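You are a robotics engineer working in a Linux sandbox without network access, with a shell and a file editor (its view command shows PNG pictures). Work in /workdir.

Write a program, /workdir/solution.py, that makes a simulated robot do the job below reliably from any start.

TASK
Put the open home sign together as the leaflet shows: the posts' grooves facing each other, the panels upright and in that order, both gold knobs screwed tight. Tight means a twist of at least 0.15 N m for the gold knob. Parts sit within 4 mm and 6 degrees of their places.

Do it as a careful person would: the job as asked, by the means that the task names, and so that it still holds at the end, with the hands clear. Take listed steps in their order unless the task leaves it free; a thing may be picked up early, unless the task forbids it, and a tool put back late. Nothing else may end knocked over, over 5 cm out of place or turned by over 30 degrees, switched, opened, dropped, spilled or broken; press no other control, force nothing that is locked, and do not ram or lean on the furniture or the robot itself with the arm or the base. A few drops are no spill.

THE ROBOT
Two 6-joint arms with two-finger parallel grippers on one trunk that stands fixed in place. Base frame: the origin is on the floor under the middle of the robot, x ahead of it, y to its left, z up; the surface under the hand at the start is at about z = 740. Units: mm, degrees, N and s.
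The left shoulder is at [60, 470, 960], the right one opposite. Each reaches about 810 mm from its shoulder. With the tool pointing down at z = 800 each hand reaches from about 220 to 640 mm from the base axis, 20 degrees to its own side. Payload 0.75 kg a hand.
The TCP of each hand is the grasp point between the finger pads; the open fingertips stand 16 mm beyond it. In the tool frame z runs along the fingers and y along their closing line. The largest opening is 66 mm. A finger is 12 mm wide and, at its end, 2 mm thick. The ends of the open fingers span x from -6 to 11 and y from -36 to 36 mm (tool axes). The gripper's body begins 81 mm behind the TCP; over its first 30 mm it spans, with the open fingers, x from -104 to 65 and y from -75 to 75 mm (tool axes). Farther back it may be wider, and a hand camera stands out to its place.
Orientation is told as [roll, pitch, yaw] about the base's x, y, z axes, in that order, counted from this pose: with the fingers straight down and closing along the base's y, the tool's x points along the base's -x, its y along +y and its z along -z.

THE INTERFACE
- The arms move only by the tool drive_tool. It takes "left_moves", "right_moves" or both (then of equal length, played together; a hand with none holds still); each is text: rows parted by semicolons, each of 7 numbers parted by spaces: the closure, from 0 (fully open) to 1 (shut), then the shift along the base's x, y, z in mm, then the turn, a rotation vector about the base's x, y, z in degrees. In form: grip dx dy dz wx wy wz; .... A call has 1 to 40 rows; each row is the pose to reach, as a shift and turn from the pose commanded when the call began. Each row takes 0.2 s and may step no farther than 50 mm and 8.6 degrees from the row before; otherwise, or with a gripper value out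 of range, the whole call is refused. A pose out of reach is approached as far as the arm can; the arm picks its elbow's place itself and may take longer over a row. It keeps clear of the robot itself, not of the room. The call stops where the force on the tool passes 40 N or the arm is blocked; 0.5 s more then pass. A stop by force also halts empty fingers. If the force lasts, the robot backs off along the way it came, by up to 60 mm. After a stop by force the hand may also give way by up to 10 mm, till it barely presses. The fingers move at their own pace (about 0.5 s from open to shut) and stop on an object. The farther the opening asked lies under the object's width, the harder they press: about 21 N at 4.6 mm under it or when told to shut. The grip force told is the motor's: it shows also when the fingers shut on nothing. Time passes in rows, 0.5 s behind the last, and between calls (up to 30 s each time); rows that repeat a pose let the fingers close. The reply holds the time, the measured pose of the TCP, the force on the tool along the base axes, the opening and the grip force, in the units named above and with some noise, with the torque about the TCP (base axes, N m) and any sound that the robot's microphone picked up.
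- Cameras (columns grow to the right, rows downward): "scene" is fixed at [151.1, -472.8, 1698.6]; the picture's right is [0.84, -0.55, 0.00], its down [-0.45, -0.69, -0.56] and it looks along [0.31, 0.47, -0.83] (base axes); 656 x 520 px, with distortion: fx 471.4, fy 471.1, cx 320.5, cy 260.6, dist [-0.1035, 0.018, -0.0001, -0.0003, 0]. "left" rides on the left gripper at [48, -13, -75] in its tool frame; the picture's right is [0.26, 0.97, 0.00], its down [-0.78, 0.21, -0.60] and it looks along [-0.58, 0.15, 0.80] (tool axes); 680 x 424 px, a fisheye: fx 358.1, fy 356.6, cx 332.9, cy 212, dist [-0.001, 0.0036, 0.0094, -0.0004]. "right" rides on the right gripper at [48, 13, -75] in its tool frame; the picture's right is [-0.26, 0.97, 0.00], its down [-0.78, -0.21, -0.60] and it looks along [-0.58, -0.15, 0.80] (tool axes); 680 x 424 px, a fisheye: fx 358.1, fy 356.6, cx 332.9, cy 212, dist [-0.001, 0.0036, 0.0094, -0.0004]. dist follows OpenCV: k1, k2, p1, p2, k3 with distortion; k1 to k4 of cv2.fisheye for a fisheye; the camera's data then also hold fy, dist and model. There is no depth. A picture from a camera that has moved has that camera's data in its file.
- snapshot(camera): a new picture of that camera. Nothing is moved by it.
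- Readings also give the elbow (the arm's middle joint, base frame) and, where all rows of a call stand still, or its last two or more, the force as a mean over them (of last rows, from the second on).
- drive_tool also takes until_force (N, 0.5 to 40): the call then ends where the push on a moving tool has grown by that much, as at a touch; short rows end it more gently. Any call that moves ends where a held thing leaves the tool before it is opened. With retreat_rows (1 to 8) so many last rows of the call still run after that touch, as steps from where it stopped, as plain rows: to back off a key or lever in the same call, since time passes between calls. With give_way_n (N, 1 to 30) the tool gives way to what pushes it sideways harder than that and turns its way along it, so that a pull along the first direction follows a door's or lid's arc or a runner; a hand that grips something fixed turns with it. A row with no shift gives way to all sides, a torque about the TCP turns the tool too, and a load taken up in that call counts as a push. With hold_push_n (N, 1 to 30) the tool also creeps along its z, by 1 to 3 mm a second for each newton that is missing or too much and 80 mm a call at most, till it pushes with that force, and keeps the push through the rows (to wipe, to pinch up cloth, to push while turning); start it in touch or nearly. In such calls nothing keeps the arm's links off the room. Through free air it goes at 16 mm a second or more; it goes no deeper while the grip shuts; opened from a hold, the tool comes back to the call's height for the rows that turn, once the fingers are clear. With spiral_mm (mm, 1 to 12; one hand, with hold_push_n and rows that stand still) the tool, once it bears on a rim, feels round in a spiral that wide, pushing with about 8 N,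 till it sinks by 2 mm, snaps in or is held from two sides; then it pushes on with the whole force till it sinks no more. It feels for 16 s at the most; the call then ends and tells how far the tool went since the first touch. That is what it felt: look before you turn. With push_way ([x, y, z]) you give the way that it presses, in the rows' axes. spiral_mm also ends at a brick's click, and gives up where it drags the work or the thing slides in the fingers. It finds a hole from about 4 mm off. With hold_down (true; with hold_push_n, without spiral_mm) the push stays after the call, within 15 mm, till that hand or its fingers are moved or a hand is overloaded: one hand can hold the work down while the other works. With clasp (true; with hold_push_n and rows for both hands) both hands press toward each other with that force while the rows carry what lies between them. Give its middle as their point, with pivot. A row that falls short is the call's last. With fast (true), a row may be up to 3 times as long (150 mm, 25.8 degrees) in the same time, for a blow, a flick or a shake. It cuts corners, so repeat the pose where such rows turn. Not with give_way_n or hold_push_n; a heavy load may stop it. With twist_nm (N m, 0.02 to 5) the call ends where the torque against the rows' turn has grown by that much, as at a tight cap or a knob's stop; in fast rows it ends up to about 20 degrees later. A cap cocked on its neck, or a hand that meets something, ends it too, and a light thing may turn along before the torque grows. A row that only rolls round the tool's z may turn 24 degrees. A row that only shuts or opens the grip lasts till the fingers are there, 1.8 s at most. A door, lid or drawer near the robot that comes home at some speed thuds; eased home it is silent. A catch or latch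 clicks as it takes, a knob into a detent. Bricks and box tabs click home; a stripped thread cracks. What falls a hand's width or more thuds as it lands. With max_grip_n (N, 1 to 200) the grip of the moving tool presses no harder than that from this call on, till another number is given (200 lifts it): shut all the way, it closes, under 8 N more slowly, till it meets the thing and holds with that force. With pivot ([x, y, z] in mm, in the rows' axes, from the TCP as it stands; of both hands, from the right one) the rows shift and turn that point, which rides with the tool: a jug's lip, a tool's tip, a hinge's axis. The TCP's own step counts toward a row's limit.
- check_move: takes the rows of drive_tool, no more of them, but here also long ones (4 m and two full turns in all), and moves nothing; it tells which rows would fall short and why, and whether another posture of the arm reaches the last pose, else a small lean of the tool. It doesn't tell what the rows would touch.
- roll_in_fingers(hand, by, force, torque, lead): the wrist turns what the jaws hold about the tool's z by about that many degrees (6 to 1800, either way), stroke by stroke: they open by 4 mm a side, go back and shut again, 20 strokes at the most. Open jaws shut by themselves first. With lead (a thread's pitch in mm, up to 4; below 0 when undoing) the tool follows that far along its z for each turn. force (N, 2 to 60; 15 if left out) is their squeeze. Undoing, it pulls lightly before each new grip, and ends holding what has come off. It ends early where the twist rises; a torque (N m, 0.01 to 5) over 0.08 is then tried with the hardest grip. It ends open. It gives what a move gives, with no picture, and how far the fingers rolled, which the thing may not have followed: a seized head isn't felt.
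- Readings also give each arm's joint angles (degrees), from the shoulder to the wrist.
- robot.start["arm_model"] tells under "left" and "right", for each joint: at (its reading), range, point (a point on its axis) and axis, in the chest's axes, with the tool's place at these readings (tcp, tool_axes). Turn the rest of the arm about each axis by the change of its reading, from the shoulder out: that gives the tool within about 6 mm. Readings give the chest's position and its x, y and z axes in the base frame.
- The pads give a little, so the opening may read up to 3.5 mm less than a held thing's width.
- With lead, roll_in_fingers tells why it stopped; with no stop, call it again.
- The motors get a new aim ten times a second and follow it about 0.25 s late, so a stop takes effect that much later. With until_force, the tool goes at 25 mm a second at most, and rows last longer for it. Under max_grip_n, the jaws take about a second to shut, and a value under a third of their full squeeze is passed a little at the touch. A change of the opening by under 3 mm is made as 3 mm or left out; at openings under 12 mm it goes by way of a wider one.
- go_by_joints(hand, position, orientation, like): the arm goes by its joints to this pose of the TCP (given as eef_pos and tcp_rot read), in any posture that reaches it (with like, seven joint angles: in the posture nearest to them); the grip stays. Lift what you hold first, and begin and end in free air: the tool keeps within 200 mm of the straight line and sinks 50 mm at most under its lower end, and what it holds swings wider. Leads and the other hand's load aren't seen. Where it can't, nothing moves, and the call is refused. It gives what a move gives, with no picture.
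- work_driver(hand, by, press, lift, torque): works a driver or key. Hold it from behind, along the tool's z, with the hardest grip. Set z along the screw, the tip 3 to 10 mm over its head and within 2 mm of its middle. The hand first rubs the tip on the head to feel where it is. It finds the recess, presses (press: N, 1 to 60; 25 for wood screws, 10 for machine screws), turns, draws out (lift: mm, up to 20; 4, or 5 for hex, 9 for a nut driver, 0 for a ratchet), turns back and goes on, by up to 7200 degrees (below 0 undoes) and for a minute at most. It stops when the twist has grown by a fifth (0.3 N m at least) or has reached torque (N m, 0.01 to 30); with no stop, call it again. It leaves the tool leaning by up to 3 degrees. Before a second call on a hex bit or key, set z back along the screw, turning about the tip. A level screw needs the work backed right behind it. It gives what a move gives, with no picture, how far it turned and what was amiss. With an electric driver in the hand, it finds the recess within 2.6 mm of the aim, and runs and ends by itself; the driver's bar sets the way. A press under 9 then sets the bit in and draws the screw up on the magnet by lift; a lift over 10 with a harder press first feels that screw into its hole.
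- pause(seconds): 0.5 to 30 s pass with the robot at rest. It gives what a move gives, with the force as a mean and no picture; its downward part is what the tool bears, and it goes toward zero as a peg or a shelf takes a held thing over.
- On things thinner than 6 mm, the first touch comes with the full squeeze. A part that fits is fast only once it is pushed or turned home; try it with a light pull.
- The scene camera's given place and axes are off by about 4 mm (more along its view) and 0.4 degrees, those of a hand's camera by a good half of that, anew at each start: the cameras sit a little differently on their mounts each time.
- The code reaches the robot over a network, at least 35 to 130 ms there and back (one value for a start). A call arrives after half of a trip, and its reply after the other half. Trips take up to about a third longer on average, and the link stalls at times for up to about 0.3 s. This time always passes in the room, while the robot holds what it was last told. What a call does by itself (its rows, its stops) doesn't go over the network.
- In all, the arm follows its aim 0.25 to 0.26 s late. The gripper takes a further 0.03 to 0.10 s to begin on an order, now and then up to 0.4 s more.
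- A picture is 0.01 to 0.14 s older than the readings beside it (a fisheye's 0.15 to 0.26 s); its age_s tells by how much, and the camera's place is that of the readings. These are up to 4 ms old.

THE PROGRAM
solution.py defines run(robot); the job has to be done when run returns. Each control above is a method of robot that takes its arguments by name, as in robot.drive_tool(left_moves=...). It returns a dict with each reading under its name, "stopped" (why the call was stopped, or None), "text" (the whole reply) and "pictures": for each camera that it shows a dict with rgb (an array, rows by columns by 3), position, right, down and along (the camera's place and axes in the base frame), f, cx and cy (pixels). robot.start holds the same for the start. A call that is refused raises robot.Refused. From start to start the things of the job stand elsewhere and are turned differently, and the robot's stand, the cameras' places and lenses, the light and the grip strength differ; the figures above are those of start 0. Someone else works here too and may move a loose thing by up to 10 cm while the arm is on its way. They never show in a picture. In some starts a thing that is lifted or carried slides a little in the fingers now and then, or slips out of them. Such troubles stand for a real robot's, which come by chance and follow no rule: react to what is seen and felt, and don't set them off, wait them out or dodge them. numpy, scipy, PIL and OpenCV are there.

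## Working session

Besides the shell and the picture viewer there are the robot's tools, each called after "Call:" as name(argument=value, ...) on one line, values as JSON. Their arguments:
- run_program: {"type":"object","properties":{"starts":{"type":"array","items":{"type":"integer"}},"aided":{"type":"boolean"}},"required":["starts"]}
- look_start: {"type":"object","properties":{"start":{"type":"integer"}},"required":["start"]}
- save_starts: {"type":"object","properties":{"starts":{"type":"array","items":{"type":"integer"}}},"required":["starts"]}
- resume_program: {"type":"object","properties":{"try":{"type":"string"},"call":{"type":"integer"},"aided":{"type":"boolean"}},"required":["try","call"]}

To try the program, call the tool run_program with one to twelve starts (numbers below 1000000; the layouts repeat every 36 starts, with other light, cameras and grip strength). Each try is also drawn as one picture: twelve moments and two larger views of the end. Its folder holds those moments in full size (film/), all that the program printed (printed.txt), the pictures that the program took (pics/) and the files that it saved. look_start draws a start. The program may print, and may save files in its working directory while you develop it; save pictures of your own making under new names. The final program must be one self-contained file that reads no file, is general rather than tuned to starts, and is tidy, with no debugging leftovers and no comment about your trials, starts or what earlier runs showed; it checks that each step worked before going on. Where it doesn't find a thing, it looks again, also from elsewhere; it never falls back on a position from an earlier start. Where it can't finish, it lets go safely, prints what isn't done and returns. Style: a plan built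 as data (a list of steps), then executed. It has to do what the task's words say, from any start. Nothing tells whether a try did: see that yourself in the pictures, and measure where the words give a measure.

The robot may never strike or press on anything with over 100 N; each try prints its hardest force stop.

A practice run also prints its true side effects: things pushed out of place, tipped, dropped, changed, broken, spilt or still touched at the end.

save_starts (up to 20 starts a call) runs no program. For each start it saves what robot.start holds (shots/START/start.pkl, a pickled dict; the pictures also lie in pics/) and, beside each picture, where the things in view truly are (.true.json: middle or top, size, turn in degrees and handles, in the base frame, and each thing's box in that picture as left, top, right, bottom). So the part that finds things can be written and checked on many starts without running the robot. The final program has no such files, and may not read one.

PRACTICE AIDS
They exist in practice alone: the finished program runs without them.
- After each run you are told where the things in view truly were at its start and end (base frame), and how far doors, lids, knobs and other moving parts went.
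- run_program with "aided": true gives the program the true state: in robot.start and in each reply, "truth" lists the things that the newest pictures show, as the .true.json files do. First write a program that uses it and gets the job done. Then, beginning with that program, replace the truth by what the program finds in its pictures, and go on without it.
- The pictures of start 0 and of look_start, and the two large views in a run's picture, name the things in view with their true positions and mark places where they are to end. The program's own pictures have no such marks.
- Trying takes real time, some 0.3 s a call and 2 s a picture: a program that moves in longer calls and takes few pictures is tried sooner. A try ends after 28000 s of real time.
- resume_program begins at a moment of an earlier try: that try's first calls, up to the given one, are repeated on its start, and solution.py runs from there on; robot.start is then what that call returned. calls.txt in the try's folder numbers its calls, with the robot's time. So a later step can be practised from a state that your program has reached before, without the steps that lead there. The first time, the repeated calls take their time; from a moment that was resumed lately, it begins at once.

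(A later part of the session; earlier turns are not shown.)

```bash
cd /workdir; cat src/c_kin.py src/d_belief.py
```

```text
# ---------------------------------------------------------------- arm geometry

TOOL_DOWN = np.diag([-1.0, 1.0, -1.0])


def pose_from_reading(reply, side):
    axes = Rotation.from_euler("xyz", reply[side + "_tcp_rot"], degrees=True).as_matrix()
    return frame(reply[side + "_eef_pos"], axes @ TOOL_DOWN)


class Linkage:
    """Kinematics of one arm: heading, shoulder, elbow, forearm roll, wrist pitch, tool roll."""

    LOW = np.array([-150, -90, 16, -140, 14, -168]) * DEG
    HIGH = np.array([150, 66, 160, 140, 121, 168]) * DEG

    def __init__(self, start, side):
        model = start["arm_model"][side]
        shoulder, elbow, wrist = (np.array(model["point"][k]) for k in (1, 3, 5))
        self.shoulder = shoulder + start["chest position"]
        self.upper, self.fore = size(elbow - shoulder), size(wrist - elbow)
        self.hand = size(model["tcp"] - wrist)
        outward = unit((wrist - shoulder) * (1, 1, 0))
        self.bend = np.arctan2((elbow - shoulder) @ outward, (elbow - shoulder)[2]) - model["at"][1] * DEG

    def links(self, q):
        """Frames of the upper arm, the forearm, the wrist and the tool; z runs along each."""
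        upper = frame(self.shoulder, about_z(q[0]) @ about_y(q[1] + self.bend))
        fore = upper @ frame(UP * self.upper, about_y(q[2] - self.bend))
        wrist = fore @ frame(UP * self.fore, about_z(q[3]) @ about_y(q[4]))
        return upper, fore, wrist, wrist @ frame(UP * self.hand, about_z(q[5]))

    def pose(self, q):
        return self.links(q)[3]

    def axes(self, q):
        """A point on each joint's axis, and these axes."""
        upper, fore, wrist, _ = (link[:3].T for link in self.links(q))
        return (np.array([upper[3], upper[3], fore[3], wrist[3], wrist[3], wrist[3]]),
                np.array([UP, upper[1], fore[1], fore[2], wrist[1], wrist[2]]))

    def span(self, poses):
        """Distance from the shoulder to the wrist."""
        return np.linalg.norm(poses[..., :3, 3] - poses[..., :3, 2] * self.hand - self.shoulder, axis=-1)

    def joints(self, poses):
        x, y, z = np.moveaxis(poses[..., :3, 3] - poses[..., :3, 2] * self.hand - self.shoulder, -1, 0)
        cosine = (x * x + y * y + z * z - self.upper ** 2 - self.fore ** 2) / (2 * self.upper * self.fore)
        heading, elbow = np.arctan2(y, x), np.arccos(np.clip(cosine, -1, 1))
        upper = np.arctan2(np.hypot(x, y), z) - np.arctan2(
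            self.fore * np.sin(elbow), self.upper + self.fore * np.cos(elbow))
        ahead, left, up = np.moveaxis(poses[..., :3, :3], (-2, -1), (0, 1))
        out, aside = np.cos(heading) * ahead + np.sin(heading) * left, np.cos(heading) * left - np.sin(heading) * ahead
        c, s = np.cos(upper + elbow), np.sin(upper + elbow)
        under, along = c * out - s * up, s * out + c * up
        return np.stack([heading, upper - self.bend, elbow + self.bend, np.arctan2(aside[2], under[2]),
                         np.arccos(np.clip(along[2], -1, 1)), np.arctan2(along[1], -along[0])], -1)

    def allows(self, q, margin=0.0):
        return ((q > self.LOW + margin) & (q < self.HIGH - margin)).all(-1)

    def load(self, q):
        """Torque on each joint (N m) from the weight of the links beyond it."""
        points, lines = self.axes(q)
        weights = [((points[1] + points[2]) / 2, 8.0, 2), ((points[2] + points[3]) / 2, 9.0, 3),
                   (points[5] + lines[5] * 80, 8.0, 6)]
        torque = np.zeros(6)
        for place, weight, joints in weights:
            lever = (place - points[:joints]) * weight / 1000
            torque[:joints] += lever[:, 0] * lines[:joints, 1] - lever[:, 1] * lines[:joints, 0]
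        return torque


# ---------------------------------------------------------------- what is believed about the scene

class Belief:
    """The joint covariance of all estimated poses and errors."""

    def __init__(self):
        self.cov = np.zeros((0, 0))
        self.nodes = []

    def add(self, node, spread):
        n = len(self.cov)
        self.cov = np.pad(self.cov, (0, len(spread)))
        self.cov[n:, n:] = np.diag(np.square(spread))
        self.nodes.append(node)
        return slice(n, n + len(spread))

    def widen(self, part, spread):
        self.cov[part, part] += np.diag(np.square(spread))

    def fade(self, part, kept, spread):
        """Keeps that share of what is known about the part, and fills up towards spread."""
        self.cov[part, :] *= kept
        self.cov[:, part] *= kept
        self.widen(part, spread * np.sqrt(1 - kept ** 2))

    def root(self):
        """A matrix whose product with its transpose is the covariance."""
        scale = np.sqrt(np.maximum(np.diag(self.cov), 0)) + 1e-9
        values, vectors = np.linalg.eigh(self.cov / np.outer(scale, scale))
        keep = values > 1e-9
        return scale[:, None] * vectors[:, keep] * np.sqrt(values[keep])

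    def values(self):
        return [node.value.copy() for node in self.nodes]

    def restore(self, values, change=None):
        for node, value in zip(self.nodes, values):
            node.value = value.copy()
            if change is not None:
                node.absorb(change[node.part])


class Numbers:
    """Some plain numbers that are estimated."""

    def __init__(self, belief, spread):
        self.value, self.part = np.zeros(len(spread)), belief.add(self, spread)

    def absorb(self, change):
        self.value = self.value + change


class Node:
    """A frame whose pose in its parent's frame is estimated."""

    def __init__(self, belief, parent, value, spread):
        self.belief, self.parent, self.value = belief, parent, value
        self.part = belief.add(self, spread)

    @property
    def pose(self):
        return self.value if self.parent is None else self.parent.pose @ self.value

    @property
    def place(self):
        return self.pose[:3, 3]

    def twists(self):
        """How the frame moves with each estimated quantity."""
        out = np.zeros((6, len(self.belief.cov))) if self.parent is None else self.parent.twists()
        out[:, self.part] += adjoint(self.pose)
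        return out

    def absorb(self, change):
        self.value = self.value @ frame(change[:3], turn(change[3:]))

    def hang_on(self, parent):
        """Lets the frame ride with another one from now on, where it is."""
        pose, twists = self.pose, self.twists()
        if parent is not None:
            twists = twists - parent.twists()
        change = np.eye(len(self.belief.cov))
        change[self.part] = np.linalg.solve(adjoint(pose), twists)
        self.belief.cov = change @ self.belief.cov @ change.T
        self.parent, self.value = parent, pose if parent is None else inverse(parent.pose) @ pose

    def put(self, parent, value, spread):
        self.parent, self.value = parent, value
        self.belief.fade(self.part, 0.0, spread)

    def loosen(self, spread, own=np.eye(4)):
        """Allows for a motion of unknown size, along the axes of a frame that rides with this one."""
        motion = adjoint(own) * spread
        self.belief.cov[self.part, self.part] += motion @ motion.T

    def slopes(self, other, points):
        """How these points of the frame move against the other frame with each estimated quantity."""
        twists = self.twists() - other.twists()
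        return np.vstack([twists[:3] + np.cross(twists[3:].T, point).T for point in carry(self.pose, points)])

    def expect(self, other, own, spread):
        """Takes in that the frame own, which rides with this one, lies in the other as far as spread is finite."""
        miss, known, cov = inverse(self.pose @ own) @ other.pose, np.isfinite(spread), self.belief.cov
        rows = np.linalg.solve(adjoint(self.pose @ own), self.twists() - other.twists())[known]
        gain = cov @ rows.T @ np.linalg.inv(rows @ cov @ rows.T + np.diag(np.square(spread[known])))
        self.belief.restore(self.belief.values(), gain @ np.r_[miss[:3, 3], turn_vector(miss[:3, :3])][known])
        self.belief.cov = cov - gain @ rows @ cov


def spread(shift, degrees):
    return np.r_[np.broadcast_to(shift, 3), np.broadcast_to(degrees, 3) * DEG].astype(float)


class Thing(Node):
    """A part, or something else on the table. Its parent is what holds it."""

    def __init__(self, belief, name, kind):
        super().__init__(belief, None, np.eye(4), np.zeros(6))
        self.name, self.kind, self.solids = name, kind, SHAPES[kind]
        self.hull = HULLS[kind]
        self.known = self.seated = False
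        self.home = None

    def __repr__(self):
        return self.name

    def jolt(self, share=1.0):
        """Allows for a slide in the fingers, a push along the table or a lift from the seat."""
        if isinstance(self.parent, Arm):
            self.loosen(spread((4, 0.3, 4), (0.7, 5, 0.7)) * share, inverse(self.value) @ frame(PAD))
        elif self.parent is None:
            self.loosen(spread((9, 9, 0), (0, 0, 0 if self.kind == "knob" else 5)) * share)
        else:
            self.loosen(spread((2, 2, 5), 2.5) * share)
```

```bash
cd /workdir; cat src/f_arm.py src/g_cell.py
```

```text
# ---------------------------------------------------------------- moving an arm

class Arm(Node):
    """An arm. As a node it is the tool's true pose: the readings, corrected by their estimated errors.

    The joints rest off their command by their sag and by friction against the way they came.
    Moves allow for both, and what is left over corrects the arm's idea of its own command.
    """

    PLAY = spread(0.35, 0.06)
    SAG = np.array([0, 0.145, 0.11, 0, 0, 0]) * DEG
    FRICTION = np.array([0.125, 0.25, 0.3, 0.15, 0.19, 0.12]) * DEG
    FRICTION_BY_LOAD = np.array([0, 0.065, 0, 0, 0, 0]) * DEG
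    USUAL_LOAD = np.array([0, 6.5, 3.4, 0, 0, 0])
    STRETCH = 596.0

    def __init__(self, cell, side):
        belief, start = cell.belief, cell.robot.start
        super().__init__(belief, None, np.eye(4), self.PLAY)
        self.cell, self.side, self.link = cell, side, Linkage(start, side)
        self.base = Node(belief, None, frame(self.link.shoulder), spread(2.5, 0.22))
        self.offsets = Numbers(belief, np.array([1.3, 0.7, 1.0, 3.0, 1.5, 3.5]) * DEG)
        self.flex = Numbers(belief, np.array([0, 0.05, 0.25, 0.5, 0.5, 0]) * DEG)
        reading, picture = pose_from_reading(start, side), start["pictures"][side]
        self.camera = Camera(belief, side, picture, self, inverse(reading) @ camera_pose(picture),
                             spread((1.9, 1.9, 3.2), 0.25))
        self.q = self.link.joints(reading)
        self.opening = start[side + "_gripper_width"]
        self.closure = 1 - min(self.opening / FULL_OPENING, 1)
        self.held, self.reserved, self.twist = None, [], 0.0
        self.lose_command()

    def __repr__(self):
        return self.side + " arm"

    @property
    def other(self):
        return self.cell.arms[SIDES[self.side == "left"]]

    def errors(self, q):
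        return self.offsets.value + self.flex.value * (self.link.load(q) - self.USUAL_LOAD)

    def links(self, q):
        """True frames of the upper arm, the forearm and the tool at these readings."""
        stand = self.base.value @ frame(-self.link.shoulder)
        upper, fore, _, tool = self.link.links(q + self.errors(q))
        return stand @ upper, stand @ fore, stand @ tool @ self.value

    @property
    def pose(self):
        return self.links(self.q)[2]

    def twists(self):
        points, lines = self.link.axes(self.q + self.errors(self.q))
        joints = np.vstack([np.cross(points, lines).T, lines.T])
        out = self.base.twists()
        out[:, self.offsets.part] = joints
        out[:, self.flex.part] = joints * (self.link.load(self.q) - self.USUAL_LOAD)
        out[:, self.part] = adjoint(self.pose)
        return out

    def unbent(self, poses):
        return frame(self.link.shoulder) @ inverse(self.base.value) @ poses @ inverse(self.value)

    def joints(self, pose):
        """The readings at which the tool truly has this pose."""
        q = self.link.joints(self.unbent(pose))
        return q - self.errors(q - self.offsets.value)

    def reaches(self, poses, spare=0.0):
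        """Whether the poses are in reach, with so many mm to spare."""
        poses = self.unbent(poses)
        return (self.link.span(poses) < self.STRETCH - spare) & self.link.allows(
            self.link.joints(poses) - self.offsets.value, spare * 0.25 * DEG)

    def bodies(self, q=None):
        upper, fore, tool = self.links(self.q if q is None else q)
        return [(self, upper, UPPER_ARM), (self, fore, FOREARM), (self, tool, HAND)] + [
            (self, tool @ frame((0, sign * self.opening / 2, 0)), FINGERS[sign]) for sign in (1, -1)]

    def read(self, reply):
        q = self.link.joints(pose_from_reading(reply, self.side))
        kept = np.exp(-np.abs(q - self.q) @ (500, 500, 400, 200, 200, 100) / 300)
        self.value = moved(np.eye(4), gap(np.eye(4), self.value) * kept)
        self.belief.fade(self.part, kept, self.PLAY)
        self.loosen(spread(0.02, 0.01))
        self.q, self.opening = q, reply[self.side + "_gripper_width"]
        self.twist = -self.link.pose(q)[:3, 2] @ reply[self.side + "_torque"]

    def lag(self, q, way):
        load = self.link.load(q)
        return way * (self.FRICTION + self.FRICTION_BY_LOAD * np.abs(load)) - self.SAG * load

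    def lose_command(self):
        self.command = self.q + self.lag(self.q, 0)
        self.command_doubt = np.full(6, 30.0)

    def drive(self, commands, **options):
        """Plays joint commands as rows of drive_tool. True if the twist that was asked for ended them."""
        first = gap(self.link.pose(self.command), self.link.pose(commands[0]))
        commands = [*np.linspace(self.command, commands[0], int(size(first / spread(25, 6))) + 2)[1:-1], *commands]
        while commands:
            origin, rows = self.link.pose(self.command), []
            for command in commands[:40]:
                step = gap(origin, self.link.pose(command)) / spread(1, 1)
                if size(step[3:]) > 150:
                    break
                rows.append(" ".join(f"{number:.4f}" for number in (self.closure, *step)))
            reply = self.cell.call("drive_tool", **{self.side + "_moves": ";".join(rows)}, **options)
            self.command, commands = commands[len(rows) - 1], commands[len(rows):]
            stop = reply["stopped"] or ("out of reach" if "out of reach" in reply["text"] else "")
            if "torque grew" in stop:
                self.command = self.q
                return True
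            if stop:
                self.lose_command()
                raise Trouble(f"the {self} stopped: {stop}")
        return False

    def spaced(self, path, pace):
        """Joint rows along a path, about pace mm apart, starting and ending gently."""
        path = np.vstack([np.linspace(a, b, 9)[:-1] for a, b in zip(path, path[1:])] + [path[-1]])
        poses = [self.link.pose(q) for q in path]
        steps = [gap(a, b) for a, b in zip(poses, poses[1:])]
        along = np.cumsum([0] + [max(size(step[:3]) / pace, size(step[3:]) / (min(pace / 5, 6) * DEG), 1e-6)
                                 for step in steps])
        count = int(np.ceil(along[-1])) + 2
        marks = np.cumsum(np.minimum(np.minimum(np.arange(count) + 1, count - np.arange(count)), 2.5))
        return np.array([np.interp(marks / marks[-1] * along[-1], along, column) for column in path.T]).T

    def follow(self, path, pace=36.0, free=True):
        """Goes along joint readings. In free air, where it ends up tells where the command lies."""
        way, turned_at, commands = np.zeros(6), self.q, []
        for q in self.spaced([self.q, *path], pace):
            moving = np.abs(q - turned_at) > 0.04 * DEG
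            way, turned_at = np.where(moving, np.sign(q - turned_at), way), np.where(moving, q, turned_at)
            commands.append(q + self.lag(q, way))
        goal = path[-1]
        self.drive(commands + [commands[-1]] * 2 + [goal + self.lag(goal, 0)] * free)
        if free:
            gain = np.abs(way) * self.command_doubt / (self.command_doubt + 1)
            self.command = self.command + gain * (self.q - goal)
            self.command_doubt = self.command_doubt * (1 - gain) + 0.1

    def line(self, goal):
        """Joint readings along the straight way to a pose."""
        start = self.pose
        step = gap(start, goal)
        count = int(max(size(step[:3]) / 12, size(step[3:]) / (4 * DEG))) + 1
        return [self.joints(moved(start, step * k / count)) for k in range(1, count + 1)]

    def slide(self, goal, pace=12.0, free=True):
        if not self.reaches(goal, -7):
            raise Trouble(f"the {self} can't reach that far")
        self.follow(self.line(goal), pace, free)

    def miss(self, goal, points):
        """How far these points of the tool lie from where the goal has them; height counts less."""
        return np.linalg.norm((carry(goal, points) - carry(self.pose, points)) * (1, 1, 0.3), axis=1).max()

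    def aim(self, goal, points=(PAD,), tolerance=0.8):
        """Corrects till the points are in place. The joints move in small jerks, so it may take some goes."""
        for attempt in range(12):
            if self.miss(goal, points) < tolerance * (1 + attempt / 10):
                return
            self.slide(goal, 6.0)

    def roll(self, angle, step, **options):
        """Turns the last joint alone. True if the twist ended it."""
        angles = np.linspace(self.command[5], angle, int(abs(angle - self.command[5]) / step) + 2)[1:]
        twisted = self.drive([np.r_[self.command[:5], angle] for angle in angles], **options)
        if twisted:
            self.relax()
        return twisted

    def relax(self):
        """Stops pushing: the command is set to what holds the arm where it is."""
        self.drive([self.q + self.lag(self.q, 0)] * 2)

    def grip(self, opening):
        self.closure = 1 - opening / FULL_OPENING
        self.drive([self.command] * 3)
# ---------------------------------------------------------------- ways through free air

class Room:
    """Tells how far an arm, with what it holds, keeps from everything else."""

    def __init__(self, arm, ignore=(), opening=None, loaded=True):
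        self.arm, cell = arm, arm.cell
        half = (arm.opening if opening is None else opening) / 2
        tool = [ARM_SKINS[2]] + [FINGER_SKINS[sign] + (0, sign * half, 0) for sign in (1, -1)]
        if arm.held and loaded:
            tool.append(carry(arm.held.value, SKINS[arm.held.kind]))
        self.skins = ARM_SKINS[0], ARM_SKINS[1], np.vstack(tool)
        self.obstacles = [(inverse(thing.pose), thing.hull, 25.0 * (thing.kind == "leaflet"))
                          for thing in cell.known() if thing is not arm.held and thing not in ignore]
        self.obstacles.append((np.eye(4), DECK, 8.0))
        if arm.other not in ignore:
            self.obstacles += [(inverse(pose), solid, 15.0) for q in [arm.other.q, *arm.other.reserved]
                               for _, pose, solids in arm.other.bodies(q) for solid in solids]
        self.middles = np.array([carry(inverse(into), solid.middle) for into, solid, _ in self.obstacles])
        self.radii = np.array([solid.radius + extra for _, solid, extra in self.obstacles])
        self.floor = -np.inf if "table" in ignore else TABLE_Z

    def clearance(self, q, enough=40.0):
        least = enough
        for pose, own in zip(self.arm.links(q), self.skins):
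            points = carry(pose, own)
            low, high = points.min(0), points.max(0)
            least = min(least, low[2] - self.floor)
            apart = np.linalg.norm(self.middles - np.clip(self.middles, low, high), axis=1) - self.radii
            for k in np.flatnonzero(apart < least):
                into, solid, extra = self.obstacles[k]
                least = min(least, solid.distance(carry(into, points)).min() - extra)
        return least

    def passes(self, start, end, margin):
        """Whether the way keeps the margin; next to its ends it may keep as little as these do."""
        length = np.abs(end - start) @ (550, 550, 450, 250, 250, 120)
        shares = np.linspace(0, 1, int(length / 18) + 3)[1:-1]
        first, last = self.clearance(start, margin), self.clearance(end, margin)
        needed = np.minimum(margin, np.minimum(first + 0.1 * shares * length, last + 0.1 * (1 - shares) * length)) - 1
        return all(self.clearance(start + (end - start) * shares[k], margin) > needed[k]
                   for k in np.argsort(np.abs(shares - 0.5)))

    def retreats(self, q):
        """Postures higher up and drawn in from this one."""
        pose, out = self.arm.links(q)[2], np.array([np.cos(q[0]), np.sin(q[0]), 0])
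        poses = np.array([shifted(pose, UP * up - out * back) for up, back in
                          [(50, 0), (120, 0), (120, 70), (220, 40), (200, 150), (300, 150), (20, 90), (280, 280)]])
        return [q] + [self.arm.joints(pose) for pose in poses[self.arm.reaches(poses)]]

    def route(self, goal, margin=22.0):
        """Joint readings to pass on the way to the goal, or None."""
        start, checked = self.arm.q, {}

        def passes(a, b):
            key = a.tobytes() + b.tobytes()
            if key not in checked:
                checked[key] = self.clearance(b, margin) > min(margin, self.clearance(goal)) - 1 and self.passes(a, b, margin)
            return checked[key]

        def length(way):
            return sum(size((b - a) * (5, 5, 4, 2, 2, 1)) for a, b in zip(way, way[1:]))

        leaving, coming = self.retreats(start), self.retreats(goal)
        ways = [[start, a, b, goal] for a in leaving for b in coming]
        ways += [[start, a, np.r_[a[:5], b[5]], b, goal] for a in leaving[1:] for b in coming]
        ways += [[start, a, np.r_[b[:5], a[5]], b, goal] for a in leaving for b in coming[1:]]
        for way in sorted(ways, key=length):
            legs = [(a, b) for a, b in zip(way, way[1:]) if a is not b]
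            if all(passes(a, b) for a, b in legs[:1] + legs[:0:-1]):
                return [b for _, b in legs]
        return None


# ---------------------------------------------------------------- the robot and its table

PARTS = {"leaflet": "leaflet", "stand": "stand", "block": "block", "foot": "foot", "rail": "rail",
         "first knob": "knob", "second knob": "knob", "first post": "post", "second post": "post",
         **{name: name for name in PANELS}}


class Cell:
    """The robot, the things before it, and the looking that keeps their poses up to date."""

    def __init__(self, robot):
        self.robot, self.belief, self.random = robot, Belief(), np.random.default_rng(0)
        self.arms = {side: Arm(self, side) for side in SIDES}
        data = robot.start["pictures"]["scene"]
        self.scene = Camera(self.belief, "scene", data, None, camera_pose(data), spread((3.5, 3.5, 5), 0.42))
        self.things = {name: Thing(self.belief, name, kind) for name, kind in PARTS.items()}
        self.table = None

    def __getitem__(self, name):
        return self.things[name]

    def known(self):
        return [thing for thing in self.things.values() if thing.known]

    def missing(self):
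        return [thing for thing in self.things.values() if not thing.known]

    def outlined(self):
        return [thing for thing in self.known() if thing.kind != "leaflet"]

    def family(self, thing):
        return [thing] + [other for other in self.known() if other.parent is thing]

    def bodies(self):
        bodies = [(thing, thing.pose, thing.solids) for thing in self.known()]
        bodies += [body for arm in self.arms.values() for body in arm.bodies()] + [(None, np.eye(4), [DECK])]
        return bodies + [(None, np.eye(4), [self.table])] * (self.table is not None)

    def call(self, name, **arguments):
        reply = getattr(self.robot, name)(**arguments)
        for arm in self.arms.values():
            arm.read(reply)
        return reply

    # ------------------------------------------------------------ moving

    def go(self, arm, pose):
        """Takes the tool to a pose by a clear way; the other arm makes room if it has to."""
        goal = arm.joints(pose)
        room = Room(arm)
        way = room.route(goal) if room.clearance(goal) > 2 else None
        if way is None and not arm.other.held and not self.parked(arm.other):
            self.park(arm.other)
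            return self.go(arm, pose)
        way = way or room.route(goal, 8.0)
        if way is None:
            raise Trouble(f"no clear way for the {arm}")
        arm.follow(way, 24.0 if arm.held else 36.0)

    def parked(self, arm):
        return arm.q[0] * np.sign(arm.link.shoulder[1]) > 5 * DEG and arm.place[2] > 1020

    def park(self, arm, heading=60):
        """Folds the arm up beside its shoulder, turned outward by so many degrees."""
        outward = about_z(heading * DEG * np.sign(arm.link.shoulder[1]))
        goal = arm.joints(frame(arm.link.shoulder + outward @ (220, 0, 90), outward @ TOOL_DOWN))
        if np.abs(goal - arm.q).max() > 10 * DEG:
            room = Room(arm)
            way = room.route(goal) or room.route(goal, 5.0)
            if way is None:
                raise Trouble(f"no clear way back for the {arm}")
            arm.follow(way)

    def open_wide(self, arm):
        """Opens empty fingers, where there is room, so that they hide less."""
        if not arm.held and arm.closure > 0.05 and Room(arm, opening=FULL_OPENING).clearance(arm.q) > 3:
            arm.grip(FULL_OPENING)

    # ------------------------------------------------------------ looking

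    def snapshot(self, camera):
        self.call("pause", seconds=0.5)
        return Picture(camera, self.robot.snapshot(camera=camera.name)["pictures"][camera.name]["rgb"])

    def fit(self, picture, things):
        """Takes in a picture. Gives the things that it confirms, and those that aren't near their believed place."""
        belief, astray, tried = self.belief, [], []
        start, prior = belief.values(), belief.cov
        while things:
            posterior, matches = match(belief, picture, things, self.bodies, self.random)
            shown = [thing for thing in things if matches[thing].points >= 8]
            doubtful = [thing for thing in shown if matches[thing].share < 0.85 and not thing.seated and thing not in tried]
            tried += doubtful
            jolted = self.jolted(picture, posterior, {thing: matches[thing] for thing in doubtful})
            misfits = [thing for thing in shown if matches[thing].share < 0.45]
            if not jolted and not misfits:
                belief.cov = posterior
                return [thing for thing in shown if matches[thing].share > 0.6], astray
            belief.restore(start)
            belief.cov = prior
            for thing, value in jolted.items():
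                thing.value = value
                thing.jolt()
            start = belief.values()
            if not jolted:
                astray, things = astray + misfits, [thing for thing in things if thing not in misfits]
        return [], astray

    def jolted(self, picture, cov, matches):
        """New values for those of the things that suit the picture clearly better after a jolt."""
        belief, values, found = self.belief, self.belief.values(), {}
        for thing, before in matches.items():
            if thing.parent not in found:
                belief.cov = cov.copy()
                thing.jolt()
                after = match(belief, picture, self.family(thing), self.bodies, self.random)[1][thing]
                gain = (after.share - before.share) * min(after.points, before.points)
                if after.share > max(0.7, before.share + 0.1) and gain > 6:
                    found[thing] = thing.value
                    note("jolted", thing, before, after, gap(values[belief.nodes.index(thing)], thing.value) / spread(1, 1))
                belief.restore(values)
        return found

    def look(self, camera):
        """Takes a picture, looks in it for what was moved or is missing, and gives the things it confirms."""
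        picture = self.snapshot(camera)
        if camera is self.scene:
            find_table(self, picture)
        seen, astray = self.fit(picture, self.outlined())
        if seen or camera is self.scene:
            for thing in self.things.values():
                if thing.parent is None and (thing in astray or not thing.known) and find(self, picture, thing):
                    seen += self.family(thing)
        return seen

    def viewpoints(self, arm, focus):
        """Tool poses in reach from which the hand's camera looks at the focus, past the fingers."""
        count, mount = 700, arm.camera.value
        bearings, dips = self.random.uniform(0, 2 * np.pi, count), self.random.uniform(15, 80, count) * DEG
        distances, aims = self.random.uniform(150, 420, count), self.random.uniform(36, 56, count) * DEG
        poses = []
        for bearing, dip, distance, aim in zip(bearings, dips, distances, aims):
            sight = about_z(bearing) @ about_y(dip)[:, 0]
            axes = about_z(bearing) @ about_y(dip + aim - np.pi / 2) @ TOOL_DOWN
            poses.append(frame(focus - sight * distance - axes @ mount[:3, 3], axes))
        poses = np.array(poses)
        return poses[arm.reaches(poses, 15) & (np.linalg.norm((poses[:, :3, 3] - arm.link.shoulder)[:, :2], axis=1) > 230)]

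    def take_view(self, arm, focus, wanted, margin=30.0):
        """Looks at the focus from where a picture will tell most about the wanted quantities."""
        room, here, things = Room(arm), arm.q, self.outlined()
        cov = self.belief.cov.copy()
        self.belief.fade(arm.part, 0.0, arm.PLAY)
        root, self.belief.cov = self.belief.root(), cov
        wanted, views = wanted @ root, []
        for pose in self.viewpoints(arm, focus):
            q = arm.joints(pose)
            if len(views) < 30 and room.clearance(q, margin + 1) > margin:
                arm.q = q
                outline = Outline(arm.camera, things, self.bodies())
                information = np.eye(root.shape[1]) + (outline.information(root) if len(outline.own) > 5 else 0)
                arm.q = here
                doubt = np.sqrt(np.trace(wanted @ np.linalg.solve(information, wanted.T)))
                views.append((doubt * (1 + 0.03 * np.abs(q - here).sum()), q))
        for _, q in sorted(views, key=lambda view: view[0])[:5]:
            way = room.route(q)
            if way:
                arm.follow(way)
                self.open_wide(arm)
                return self.look(arm.camera)
        return []

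    def doubt(self, wanted):
        return np.sqrt(np.einsum("ij,jk,ik->i", wanted, self.belief.cov, wanted).max())
```

```bash
cd /workdir; cat src/e_vision.py src/h_find.py
```

```text
# ---------------------------------------------------------------- pictures

# Mean and deviation of log(green / red), log(blue / green) and log(green), counted from the table's.
PAINTS = {
    TABLE: [((0.0, 0.0, -0.05), (0.05, 0.04, 0.3)), ((-0.06, 0.0, -0.55), (0.05, 0.04, 0.3))],
    WHITE: [((-0.245, -0.005, 0.15), (0.045, 0.045, 0.27))],
    DARK: [((-0.235, 0.02, -1.1), (0.055, 0.055, 0.33))],
    WOOD: [((-0.42, -0.29, -0.25), (0.06, 0.07, 0.33))],
    GOLD: [((-0.42, -0.48, -0.15), (0.07, 0.14, 0.35))],
    RED: [((-1.0, -0.02, -0.9), (0.25, 0.08, 0.35))],
    BLUE: [((-0.12, 0.32, -1.0), (0.13, 0.1, 0.35))],
    BRASS: [((-0.17, -0.3, -0.4), (0.1, 0.11, 0.4))],
}
ALIKE = {WOOD: (WOOD, GOLD), GOLD: (GOLD, WOOD, BRASS), BRASS: (BRASS, GOLD, WOOD), STEEL: (DARK,), ROBOT: (DARK,),
         PAPER: (WHITE,)}
CONTRAST = np.array([[0.33, 0.34, 0.33], [-1.5, 1.5, 0.0], [0.0, -1.2, 1.2]], np.float32)


def sample(image, spots):
    """Bilinear values at an array of (column, row) spots, 0 outside the picture."""
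    points = spots.reshape(-1, 2).astype(np.float32)
    count = len(points)
    points = np.pad(points, ((0, -count % 512 or 512 * (count == 0)), (0, 0))).reshape(-1, 512, 2)
    values = cv2.remap(image, points, None, cv2.INTER_LINEAR)
    return values.reshape((-1,) + image.shape[2:])[:count].reshape(spots.shape[:-1] + image.shape[2:])


class Camera(Node):
    def __init__(self, belief, name, data, parent, mount, doubt):
        super().__init__(belief, parent, mount, doubt)
        self.name, self.lens, self.size = name, data, np.array(data["rgb"].shape[1::-1])
        self.table_tone = np.array([0.24, 0.0, 5.0], np.float32)

    def project(self, points):
        x, y, z = np.moveaxis(carry(inverse(self.pose), points), -1, 0)
        lens, k = self.lens, self.lens["dist"]
        if lens["model"] == "fisheye":
            radius = np.hypot(x, y) + 1e-9
            angle = np.arctan2(radius, z)
            a = np.minimum(angle, 1.3) ** 2
            scale = angle * (1 + a * (k[0] + a * (k[1] + a * (k[2] + a * k[3])))) / radius
            x, y = x * scale, y * scale
        else:
            x, y = x / np.maximum(z, 1), y / np.maximum(z, 1)
            a = np.minimum(x * x + y * y, 1.5)
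            scale = 1 + a * (k[0] + a * (k[1] + a * k[4]))
            x, y = (x * scale + 2 * k[2] * x * y + k[3] * (a + 2 * x * x),
                    y * scale + 2 * k[3] * x * y + k[2] * (a + 2 * y * y))
        return np.stack([lens["f"] * x + lens["cx"], lens["fy"] * y + lens["cy"]], -1)

    def inside(self, spots, border):
        return ((spots > border) & (spots < self.size - 1 - border)).all(-1)

    def spots(self, points):
        """Spots of the points, and how these move with the points."""
        spots = self.project(points)
        return spots, np.stack([(self.project(points + 0.01 * axis) - spots) / 0.01 for axis in np.eye(3)], -1)


class Picture:
    """A picture, and for each paint how likely each pixel is to show it."""

    def __init__(self, camera, rgb):
        self.camera, self.rgb = camera, rgb
        rgb = np.asarray(rgb, np.float32)
        logs = np.log(cv2.GaussianBlur(rgb, (0, 0), 0.7) + 8)
        tone = np.dstack([logs[..., 1] - logs[..., 0], logs[..., 2] - logs[..., 1], logs[..., 1]])
        teal = (tone[..., 0] > 0.13) & (tone[..., 0] < 0.6) & (np.abs(tone[..., 1]) < 0.16) & (tone[..., 2] > 4.1)
        if teal.mean() > 0.02:
            camera.table_tone = np.median(tone[teal], 0)
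        tone -= camera.table_tone
        odds = np.zeros((len(PAINTS),) + rgb.shape[:2], np.float32)
        for paint, modes in PAINTS.items():
            for mean, deviation in modes:
                distance = np.square((tone - np.float32(mean)) / np.float32(deviation)).sum(2)
                odds[paint] += (1 + distance / 8) ** -5.5 / np.float32(np.prod(deviation) * len(modes))
        self.odds = odds / (odds.sum(0) + 0.3)
        self.contrast = cv2.GaussianBlur(rgb, (0, 0), 0.6) @ CONTRAST.T * np.exp(5 - camera.table_tone[2])
        self.maps = {}

    def chance(self, paint, blur=0):
        if (paint, blur) not in self.maps:
            plain = self.odds[list(ALIKE.get(paint, (paint,)))].sum(0)
            self.maps[paint, blur] = cv2.GaussianBlur(plain, (0, 0), blur) if blur else plain
        return self.maps[paint, blur]


def camera_pose(data):
    axes = np.column_stack([data["right"], data["down"], data["along"]])
    return frame(data["position"], turn(turn_vector(axes)))


def cast(origin, rays, bodies):
    """Distance, paint, normal and owner of the first of the (owner, pose, solids) that each ray meets."""
    depth, normal = np.full(len(rays), np.inf), np.zeros((len(rays), 3))
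    paint, owner = np.full(len(rays), ROOM), np.full(len(rays), None)
    for body, pose, solids in bodies:
        own_origin, own_rays = carry(inverse(pose), origin), rays @ pose[:3, :3]
        for solid in solids:
            reach, facing = solid.hits(own_origin, own_rays)
            nearer = reach < depth
            depth[nearer], paint[nearer], owner[nearer] = reach[nearer], solid.paint, body
            normal[nearer] = facing[nearer] @ pose[:3, :3].T
    return depth, paint, normal, owner


class Outline:
    """Points along the edges of some things that a camera should see, with the paints beside them."""

    SPACING = 4.0

    def __init__(self, camera, things, bodies):
        self.camera, self.things = camera, things
        eye, focal = camera.place, camera.lens["f"]
        found = [self.edge_points(k, n, solid, thing.pose, eye, focal)
                 for k, thing in enumerate(things) for n, solid in enumerate(thing.solids) if len(solid.edges)]
        self.owner, self.own, self.local, self.along, self.outward, self.group = (np.concatenate(a) for a in zip(*found))
        points, along = self.points(), self.directions(self.along)
        rays, distance = unit(points - eye), np.linalg.norm(points - eye, axis=1)
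        aside = unit(np.cross(rays, along))
        aside *= np.where((aside * self.directions(self.outward)).sum(1) < 0, -1, 1)[:, None]
        offsets = np.array([-0.05, -1.6, 1.6, 5.0, -5.0]) / focal
        fans = unit(rays + offsets[:, None, None] * aside)
        depth, paint, normal, _ = (a.reshape((len(offsets), -1) + a.shape[1:])
                                   for a in cast(eye, fans.reshape(-1, 3), bodies))
        crease = (paint[1] == paint[2]) & (paint[1] != BRASS) & ((normal[1] * normal[2]).sum(1) < 0.8)
        keep = camera.inside(camera.project(points), 5) & (np.abs(depth[0] - distance) < 1.2)
        keep &= (paint[1] == self.own) & (paint[0] == self.own) & (crease | (paint[1] != paint[2]))
        keep &= ~((paint == ROBOT) & (depth < distance + 25)).any(0)
        keep &= ~(crease & np.isin(paint[3:], (STEEL, TABLE)).any(0) & (self.own == WHITE))
        keep &= (paint[2] != STEEL) & ~((paint[2] == ROBOT) & (self.own == DARK))
        keep &= ~((self.own == DARK) & (self.local[:, 2] < 0.5))
        keep &= ~((self.own == WHITE) & np.isin(paint[2:4], (PAPER, ROOM)).any(0))
        self.beside, self.crease, self.aside = paint[2], crease, aside
        for name in ("owner", "own", "local", "along", "group", "beside", "crease", "aside"):
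            setattr(self, name, getattr(self, name)[keep])

    def edge_points(self, owner, number, solid, pose, eye, focal):
        eye = carry(inverse(pose), eye)
        start, end, first, second = solid.edges.transpose(1, 0, 2)
        ray = unit((start + end) / 2 - eye)
        facing = np.array([(first * ray).sum(1), (second * ray).sum(1)]) < 0
        sharp = (first * second).sum(1) < 0.5
        shown = (facing[0] != facing[1]) | (sharp & facing[0])
        seen_length = np.linalg.norm(unit(end - eye) - unit(start - eye), axis=1) * focal * shown
        ends = np.cumsum(seen_length)
        spacing = self.SPACING if ends[-1] > 200 else self.SPACING / 2
        marks = np.arange(spacing / 2, ends[-1], spacing)
        k = np.searchsorted(ends, marks)
        share = 1 - (ends[k] - marks) / seen_length[k]
        long_edge = seen_length[k] > 15
        clear = ~long_edge | (np.minimum(share, 1 - share) * seen_length[k] > 2.5)
        k, share, long_edge = k[clear], share[clear], long_edge[clear]
        outward = np.where((facing[0] & facing[1])[:, None], first - second, first + second)
        side = (np.arctan2(outward[k, 1], outward[k, 0]) // (np.pi / 2)).astype(int) + 990
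        return (np.full(len(k), owner), np.full(len(k), solid.paint), start[k] + share[:, None] * (end - start)[k],
                unit(end - start)[k], outward[k], (owner * 10 + number) * 1000 + np.where(long_edge, k, side))

    def poses(self):
        return np.array([thing.pose for thing in self.things])[self.owner]

    def directions(self, local):
        return np.einsum("nij,nj->ni", self.poses()[:, :3, :3], local)

    def points(self):
        return self.directions(self.local) + self.poses()[:, :3, 3]

    def linearise(self):
        """Spots, outward normals, pixels per mm, and the spots' motion with each estimated quantity."""
        points = self.points()
        spots, slopes = self.camera.spots(points)
        along = unit(np.einsum("nij,nj->ni", slopes, self.directions(self.along)))
        normals = along[:, ::-1] * (1, -1)
        normals *= np.sign(np.einsum("ni,nij,nj->n", normals, slopes, self.aside))[:, None]
        lever = np.concatenate([slopes, np.cross(points[:, None], slopes)], 2)
        camera = self.camera.twists()
        motion = np.zeros((len(points), 2, camera.shape[1]))
        for k, thing in enumerate(self.things):
            motion[self.owner == k] = lever[self.owner == k] @ (thing.twists() - camera)
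        return spots, normals, np.linalg.norm(slopes, axis=2).mean(1), motion

    def weights(self, scale):
        """Inverse variance of each point's offset; the points of one edge share a part of their error."""
        _, group, members = np.unique(self.group, return_inverse=True, return_counts=True)
        shared = (0.25 ** 2 + (0.15 * scale) ** 2) * np.where(self.crease | (self.own == BRASS), 3, 1)
        return 1 / (0.4 ** 2 + members[group] / 2 * shared)

    def information(self, root):
        """What a picture of the outline would tell, in units of root."""
        _, normals, scale, motion = self.linearise()
        rows = np.einsum("ni,nij->nj", normals, motion) @ root
        return rows.T @ (rows * (self.weights(scale) * np.where(self.crease, 0.2, 0.7))[:, None])

    def search(self, picture, root, random):
        """The guess, in units of root, that lays the outline best on the borders of its paints."""
        spots, normals, _, motion = self.linearise()
        border = np.flatnonzero(~self.crease & (self.own != STEEL))
        border = border[::len(border) // 350 + 1]
        if len(border) < 8:
            return np.zeros(root.shape[1])
        spots, normals, paints = spots[border], normals[border], self.own[border]
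        ways, extent, basis = np.linalg.svd((motion[border] @ root).reshape(-1, root.shape[1]), full_matrices=False)
        count = int(np.clip((extent / np.sqrt(len(border)) > 0.5).sum(), 1, 10))
        ways = (ways[:, :count] * extent[:count]).T.reshape(count, -1)
        mean, cov = np.zeros(count), np.eye(count) * 1.5
        for _ in range(8):
            width = np.sqrt(np.trace(ways.T[::7] @ cov @ ways[:, ::7]) / len(ways.T[::7]))
            if width < 0.7:
                break
            blur = 6 if width > 14 else 3 if width > 4 else 1.5
            guesses = np.vstack([mean, random.multivariate_normal(mean, cov, 1500 if width > 8 else 400)])
            there = spots + (guesses @ ways).reshape(len(guesses), -1, 2)
            score = -0.15 * np.square(guesses).sum(1)
            for paint in np.unique(paints):
                mine, chance = paints == paint, picture.chance(paint, blur)
                step = normals[mine] * blur
                inner, outer = there[:, mine] - step, there[:, mine] + step
                score += ((sample(chance, inner) - sample(chance, outer)) * self.camera.inside(outer, 0)).sum(1)
            best = guesses[np.argsort(-score)[:25]]
            mean, cov = best[:8].mean(0), np.cov(best.T).reshape(count, count) * 0.8 + cov * 0.08
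        return basis[:count].T @ mean

    def measure(self, picture, spots, normals, width):
        """Offset along the normals of the edge that suits each point best, and how clear it is."""
        reach = np.ceil(min(2.5 * width.max(), 14) + 3)
        steps = np.arange(-reach, reach + 0.1, 0.5)
        lines = spots[:, None] + steps[None, :, None] * normals[:, None]
        along = normals[:, None, ::-1] * (1, -1)
        profile = sum(sample(picture.contrast, lines + along * k) for k in (-1.3, 0, 1.3)) / 3
        strength = np.zeros(lines.shape[:2])
        strength[:, 1:-1] = np.linalg.norm(profile[:, 2:] - profile[:, :-2], axis=2)
        suits = np.ones(lines.shape[:2])
        for paint in np.unique(self.own):
            mine = self.own == paint
            chance = sample(picture.chance(paint), lines[mine])
            inner, outer = np.roll(chance, 3, 1), np.roll(chance, -4, 1)
            if paint == STEEL:
                rising = np.gradient(profile[mine, :, 0], axis=1) > 0
                suits[mine] = np.where(rising, 1.0, 0.01)
            else:
                suits[mine] = (0.03 + inner) * (0.08 + np.where(self.crease[mine, None], outer, 1 - outer))
        peak = (strength >= np.roll(strength, 1, 1)) & (strength > np.roll(strength, -1, 1)) & (strength > 2.2)
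        peak &= self.camera.inside(lines, 1.5) & (np.abs(steps) < reach - 2)
        clarity = np.minimum(strength / 9, 1) * np.minimum(suits * 2, 1) * peak
        score = clarity * strength ** 0.3 * np.exp(-0.5 * (steps / width[:, None]) ** 2)
        k = np.clip(score.argmax(1), 1, len(steps) - 2)
        rows = np.arange(len(k))
        before, here, after = strength[rows, k - 1], strength[rows, k], strength[rows, k + 1]
        fine = np.clip(0.5 * (before - after) / (before - 2 * here + after - 1e-6), -0.5, 0.5)
        return steps[k] + 0.5 * fine, clarity[rows, k]


Match = namedtuple("Match", "points share")


def match(belief, picture, things, bodies, random):
    """Fits the belief to a picture. Gives the new covariance and how well each thing's outline agrees."""
    start, root = belief.values(), belief.root()
    outline = Outline(picture.camera, things, bodies())
    if len(outline.own) < 6:
        return belief.cov, {thing: Match(0, 0.0) for thing in things}
    guess = outline.search(picture, root, random)
    information = np.eye(len(guess))
    for round_, limit in enumerate([4.0, 3.0, 2.2, 1.6, 1.2, 1.0, 1.0]):
        belief.restore(start, root @ guess)
        if round_ in (0, 2, 5):
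            outline = Outline(picture.camera, things, bodies())
            if len(outline.own) < 6:
                return belief.cov, {thing: Match(0, 0.0) for thing in things}
        spots, normals, scale, motion = outline.linearise()
        rows = np.einsum("ni,nij->nj", normals, motion) @ root
        width = np.minimum(np.sqrt(np.square(rows).sum(1) + 1 + (0.3 * scale) ** 2), limit * (1 + 0.2 * scale))
        offset, clarity = outline.measure(picture, spots, normals, width)
        weight = clarity * outline.weights(scale)
        step = np.zeros(len(guess))
        for _ in range(4):
            miss = (offset - rows @ step) / width
            trust = weight / (1 + (miss / 0.9) ** 2) ** 2
            information = np.eye(len(guess)) + rows.T @ (rows * trust[:, None])
            step = np.linalg.solve(information, rows.T @ (trust * offset) - guess)
        guess = guess + step
    belief.restore(start, root @ guess)
    outline.miss, outline.clarity = offset - rows @ step, clarity
    picture.outline = outline
    agrees = (np.abs(outline.miss) < 1.0 + 0.35 * scale) & (clarity > 0.25)
    result = {}
    for k, thing in enumerate(things):
        mine = (outline.owner == k) & ~outline.crease
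        result[thing] = Match(int(mine.sum()), float(agrees[mine].mean()) if mine.any() else 0.0)
    return root @ np.linalg.solve(information, root.T), result


# ---------------------------------------------------------------- finding things

GRID = 4.0
GRID_ORIGIN = np.array([100.0, -760.0])
GRID_POINTS = GRID_ORIGIN + np.moveaxis(np.mgrid[:230, :380], 0, -1) * GRID


class Plan:
    """A picture as seen from above, level by level, without what known bodies cover."""

    def __init__(self, picture, bodies):
        self.picture, self.levels, camera = picture, {}, picture.camera
        self.free = np.ones(picture.rgb.shape[:2], np.float32)
        eye = inverse(camera.pose)
        for _, pose, solids in bodies:
            for solid in solids:
                points = carry(pose, solid.points)
                points = ((points[:, None] + points[None]) / 2).reshape(-1, 3) if len(points) < 20 else points
                points = points[carry(eye, points)[:, 2] > 8]
                if solid.paint != TABLE and len(points) > 2:
                    spots = np.clip(camera.project(points), -2000, 2000).astype(np.int32)
                    cv2.fillConvexPoly(self.free, cv2.convexHull(spots), 0.0)

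    def layer(self, paint, height):
        """For each cell at this height: the chance of the paint less one half, 0 where nothing is seen."""
        if height not in self.levels:
            points = np.dstack([GRID_POINTS, np.full(GRID_POINTS.shape[:2], TABLE_Z + height)])
            spots = self.picture.camera.project(points)
            ahead = carry(inverse(self.picture.camera.pose), points)[..., 2] > 30
            self.levels[height] = spots, sample(self.free, spots) * ahead
        spots, free = self.levels[height]
        return (sample(self.picture.chance(paint), spots) - 0.5) * free


def patch(length, width, step=8.0):
    xs, ys = (np.linspace(-side / 2, side / 2, int(side / step) + 1) * (side > step) for side in (length, width))
    return np.array(list(itertools.product(xs, ys)))


def border(length, width, step=8.0):
    points = patch(length, width, step)
    return points[(np.abs(points) > np.array([length, width]) / 2 - 0.1).any(1)]


def pattern(cell, thing):
    """Marks (paint, heights, points, weight) that tell the thing from above; a mark fits at any of its heights."""
    if thing.kind == "leaflet":
        half, slope = LEAFLET_WIDTH / 2, LEAFLET_LEAN / LEAFLET_HEIGHT
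        marks = [(TABLE, [0], patch(LEAFLET_WIDTH, 0) - (0, 10), 1.5)]
        for z in (8, 45, 90, 170):
            marks.append((WHITE, [z], patch(LEAFLET_WIDTH - 20, 0) + (0, z * slope), 0.4))
            marks.append((WHITE, [z], np.array([(x, z * slope) for x in (8 - half, half - 8)]), 0.15))
            marks.append((WHITE, [z], np.array([(x, z * slope) for x in (-12 - half, half + 12)]), -0.15))
        return marks
    length, width, height = np.ptp(thing.solids[0].points, axis=0)
    paint, top = thing.solids[0].paint, round(height)
    marks = [(paint, [top], patch(length - 10, width - 10, min(8, width / 5)), 1.0),
             (TABLE, [0, top], border(length + 16, width + 16), 1.0)]
    if thing.kind == "foot":
        marks.append((GOLD, [top], np.vstack([border(27, 27, 6) + (x, 0) for x in (-SOCKET_X, SOCKET_X)]), 0.5))
    for part in cell.family(thing)[1:]:
        length, _, height = np.ptp(part.hull.points, axis=0)
        points = carry(part.value, np.c_[patch(length - 14, 0), patch(length - 14, 0)[:, 0] * 0])[:, :2]
        shares = (0.5, 0.8) if part.kind == "post" else (0.75,)
        marks += [(part.solids[0].paint, [round(part.value[2, 3] + height * share)], points, 0.25) for share in shares]
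    return marks


def candidates(plan, marks, turns, allowed):
    """The poses on the table that suit the marks best, with their scores between -1 and 1."""
    layers = [np.max([plan.layer(paint, height) for height in heights], 0).astype(np.float32)
              for paint, heights, _, _ in marks]
    best, best_yaw = np.full(allowed.shape, -1.0), np.zeros(allowed.shape)
    for yaw in turns:
        score = 0
        for layer, (_, _, points, weight) in zip(layers, marks):
            cells = np.round(points @ about_z(yaw)[:2, :2].T / GRID).astype(int)
            reach = np.abs(cells).max()
            kernel = np.zeros((2 * reach + 1, 2 * reach + 1), np.float32)
            np.add.at(kernel, tuple((cells + reach).T), weight / len(cells))
            score = score + cv2.filter2D(layer, -1, kernel, borderType=cv2.BORDER_CONSTANT)
        score = np.where(allowed, 2 * score / sum(abs(mark[3]) for mark in marks), -1)
        best_yaw[score > best], best = yaw, np.maximum(best, score)
    peaks = np.argwhere((best == ndimage.maximum_filter(best, 9)) & (best > 0))
    found = [(best[i, j], flat(*GRID_POINTS[i, j], TABLE_Z, best_yaw[i, j])) for i, j in peaks]
    return sorted(found, key=lambda candidate: -candidate[0])[:3]


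def find_table(cell, picture):
    """Takes the table's top as the convex hull of what the scene camera shows of it."""
    top = ndimage.binary_opening(Plan(picture, []).layer(TABLE, 0) > 0, iterations=3)
    labels, count = ndimage.label(top)
    areas = ndimage.sum(top, labels, np.arange(1, count + 1))
    if count and areas.max() > 3000:
        points = GRID_POINTS[np.isin(labels, 1 + np.flatnonzero(areas > 600))]
        if cell.table is not None:
            points = np.vstack([points, cell.table.points[:, :2]])
        corners = cv2.approxPolyDP(cv2.convexHull(points.astype(np.float32)), 4.0, True)[:, 0]
        cell.table = Solid([(x, y, z) for x, y in corners for z in (TABLE_Z - 400, TABLE_Z - 0.1)], TABLE, False)


def on_table(cell, points):
    """How far inside the table's edge these places lie."""
    return -cell.table.distance(np.concatenate([points[..., :2], points[..., :1] * 0 + TABLE_Z - 200], -1))


def stock(cell, holder):
    """Puts into the belief what the block or the stand holds at the start."""
    if holder.kind == "block":
        load = [(name, frame((0, y, BLOCK_FLOOR))) for name, y in
                (("first post", -BLOCK_HOLE_Y), ("second post", BLOCK_HOLE_Y))]
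    else:
        load = [(name, frame((0, y, SLOT_FLOOR))) for name, (_, _, y) in PANELS.items() if holder.kind == "stand"]
    for name, pose in load:
        cell[name].put(holder, pose, spread((1.5 if holder.kind == "stand" else 0.4, 0.4, 0.3), 0.5))
        cell[name].known = True


def find(cell, picture, thing):
    """Looks for a thing that stands on the table: all over it, or near where it was if it was known."""
    if cell.table is None or thing.kind in ("post", *PANELS):
        return False
    belief, known, family = cell.belief, thing.known, cell.family(thing)
    allowed = on_table(cell, GRID_POINTS) > 0
    turns = np.arange(0, 2 * np.pi if thing.kind in ("stand", "leaflet") else np.pi, 4 * DEG) - np.pi
    if known:
        allowed &= np.linalg.norm(GRID_POINTS - thing.place[:2], axis=2) < 150
        turns = yaw_of(thing.pose) + np.arange(-88, 89, 4) * DEG
    else:
        stock(cell, thing)
        family = cell.family(thing)
    plan = Plan(picture, [body for body in cell.bodies() if body[0] not in family])
    start, cov = belief.values(), belief.cov.copy()
    for score, pose in candidates(plan, pattern(cell, thing), [0.0] if thing.kind == "knob" else turns, allowed):
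        if score > (0.45 if thing.kind in ("rail", "knob") and not known else 0.3):
            thing.known = True
            thing.put(None, pose, spread((6, 6, 0.1), (0.05, 0.05, 0 if thing.kind == "knob" else 3)))
            if thing.kind == "leaflet" or thing in cell.fit(picture, family)[0]:
                note("found", thing, score, known)
                return True
            belief.restore(start)
            belief.cov = cov.copy()
    for member in family:
        member.known = known
    return False
```

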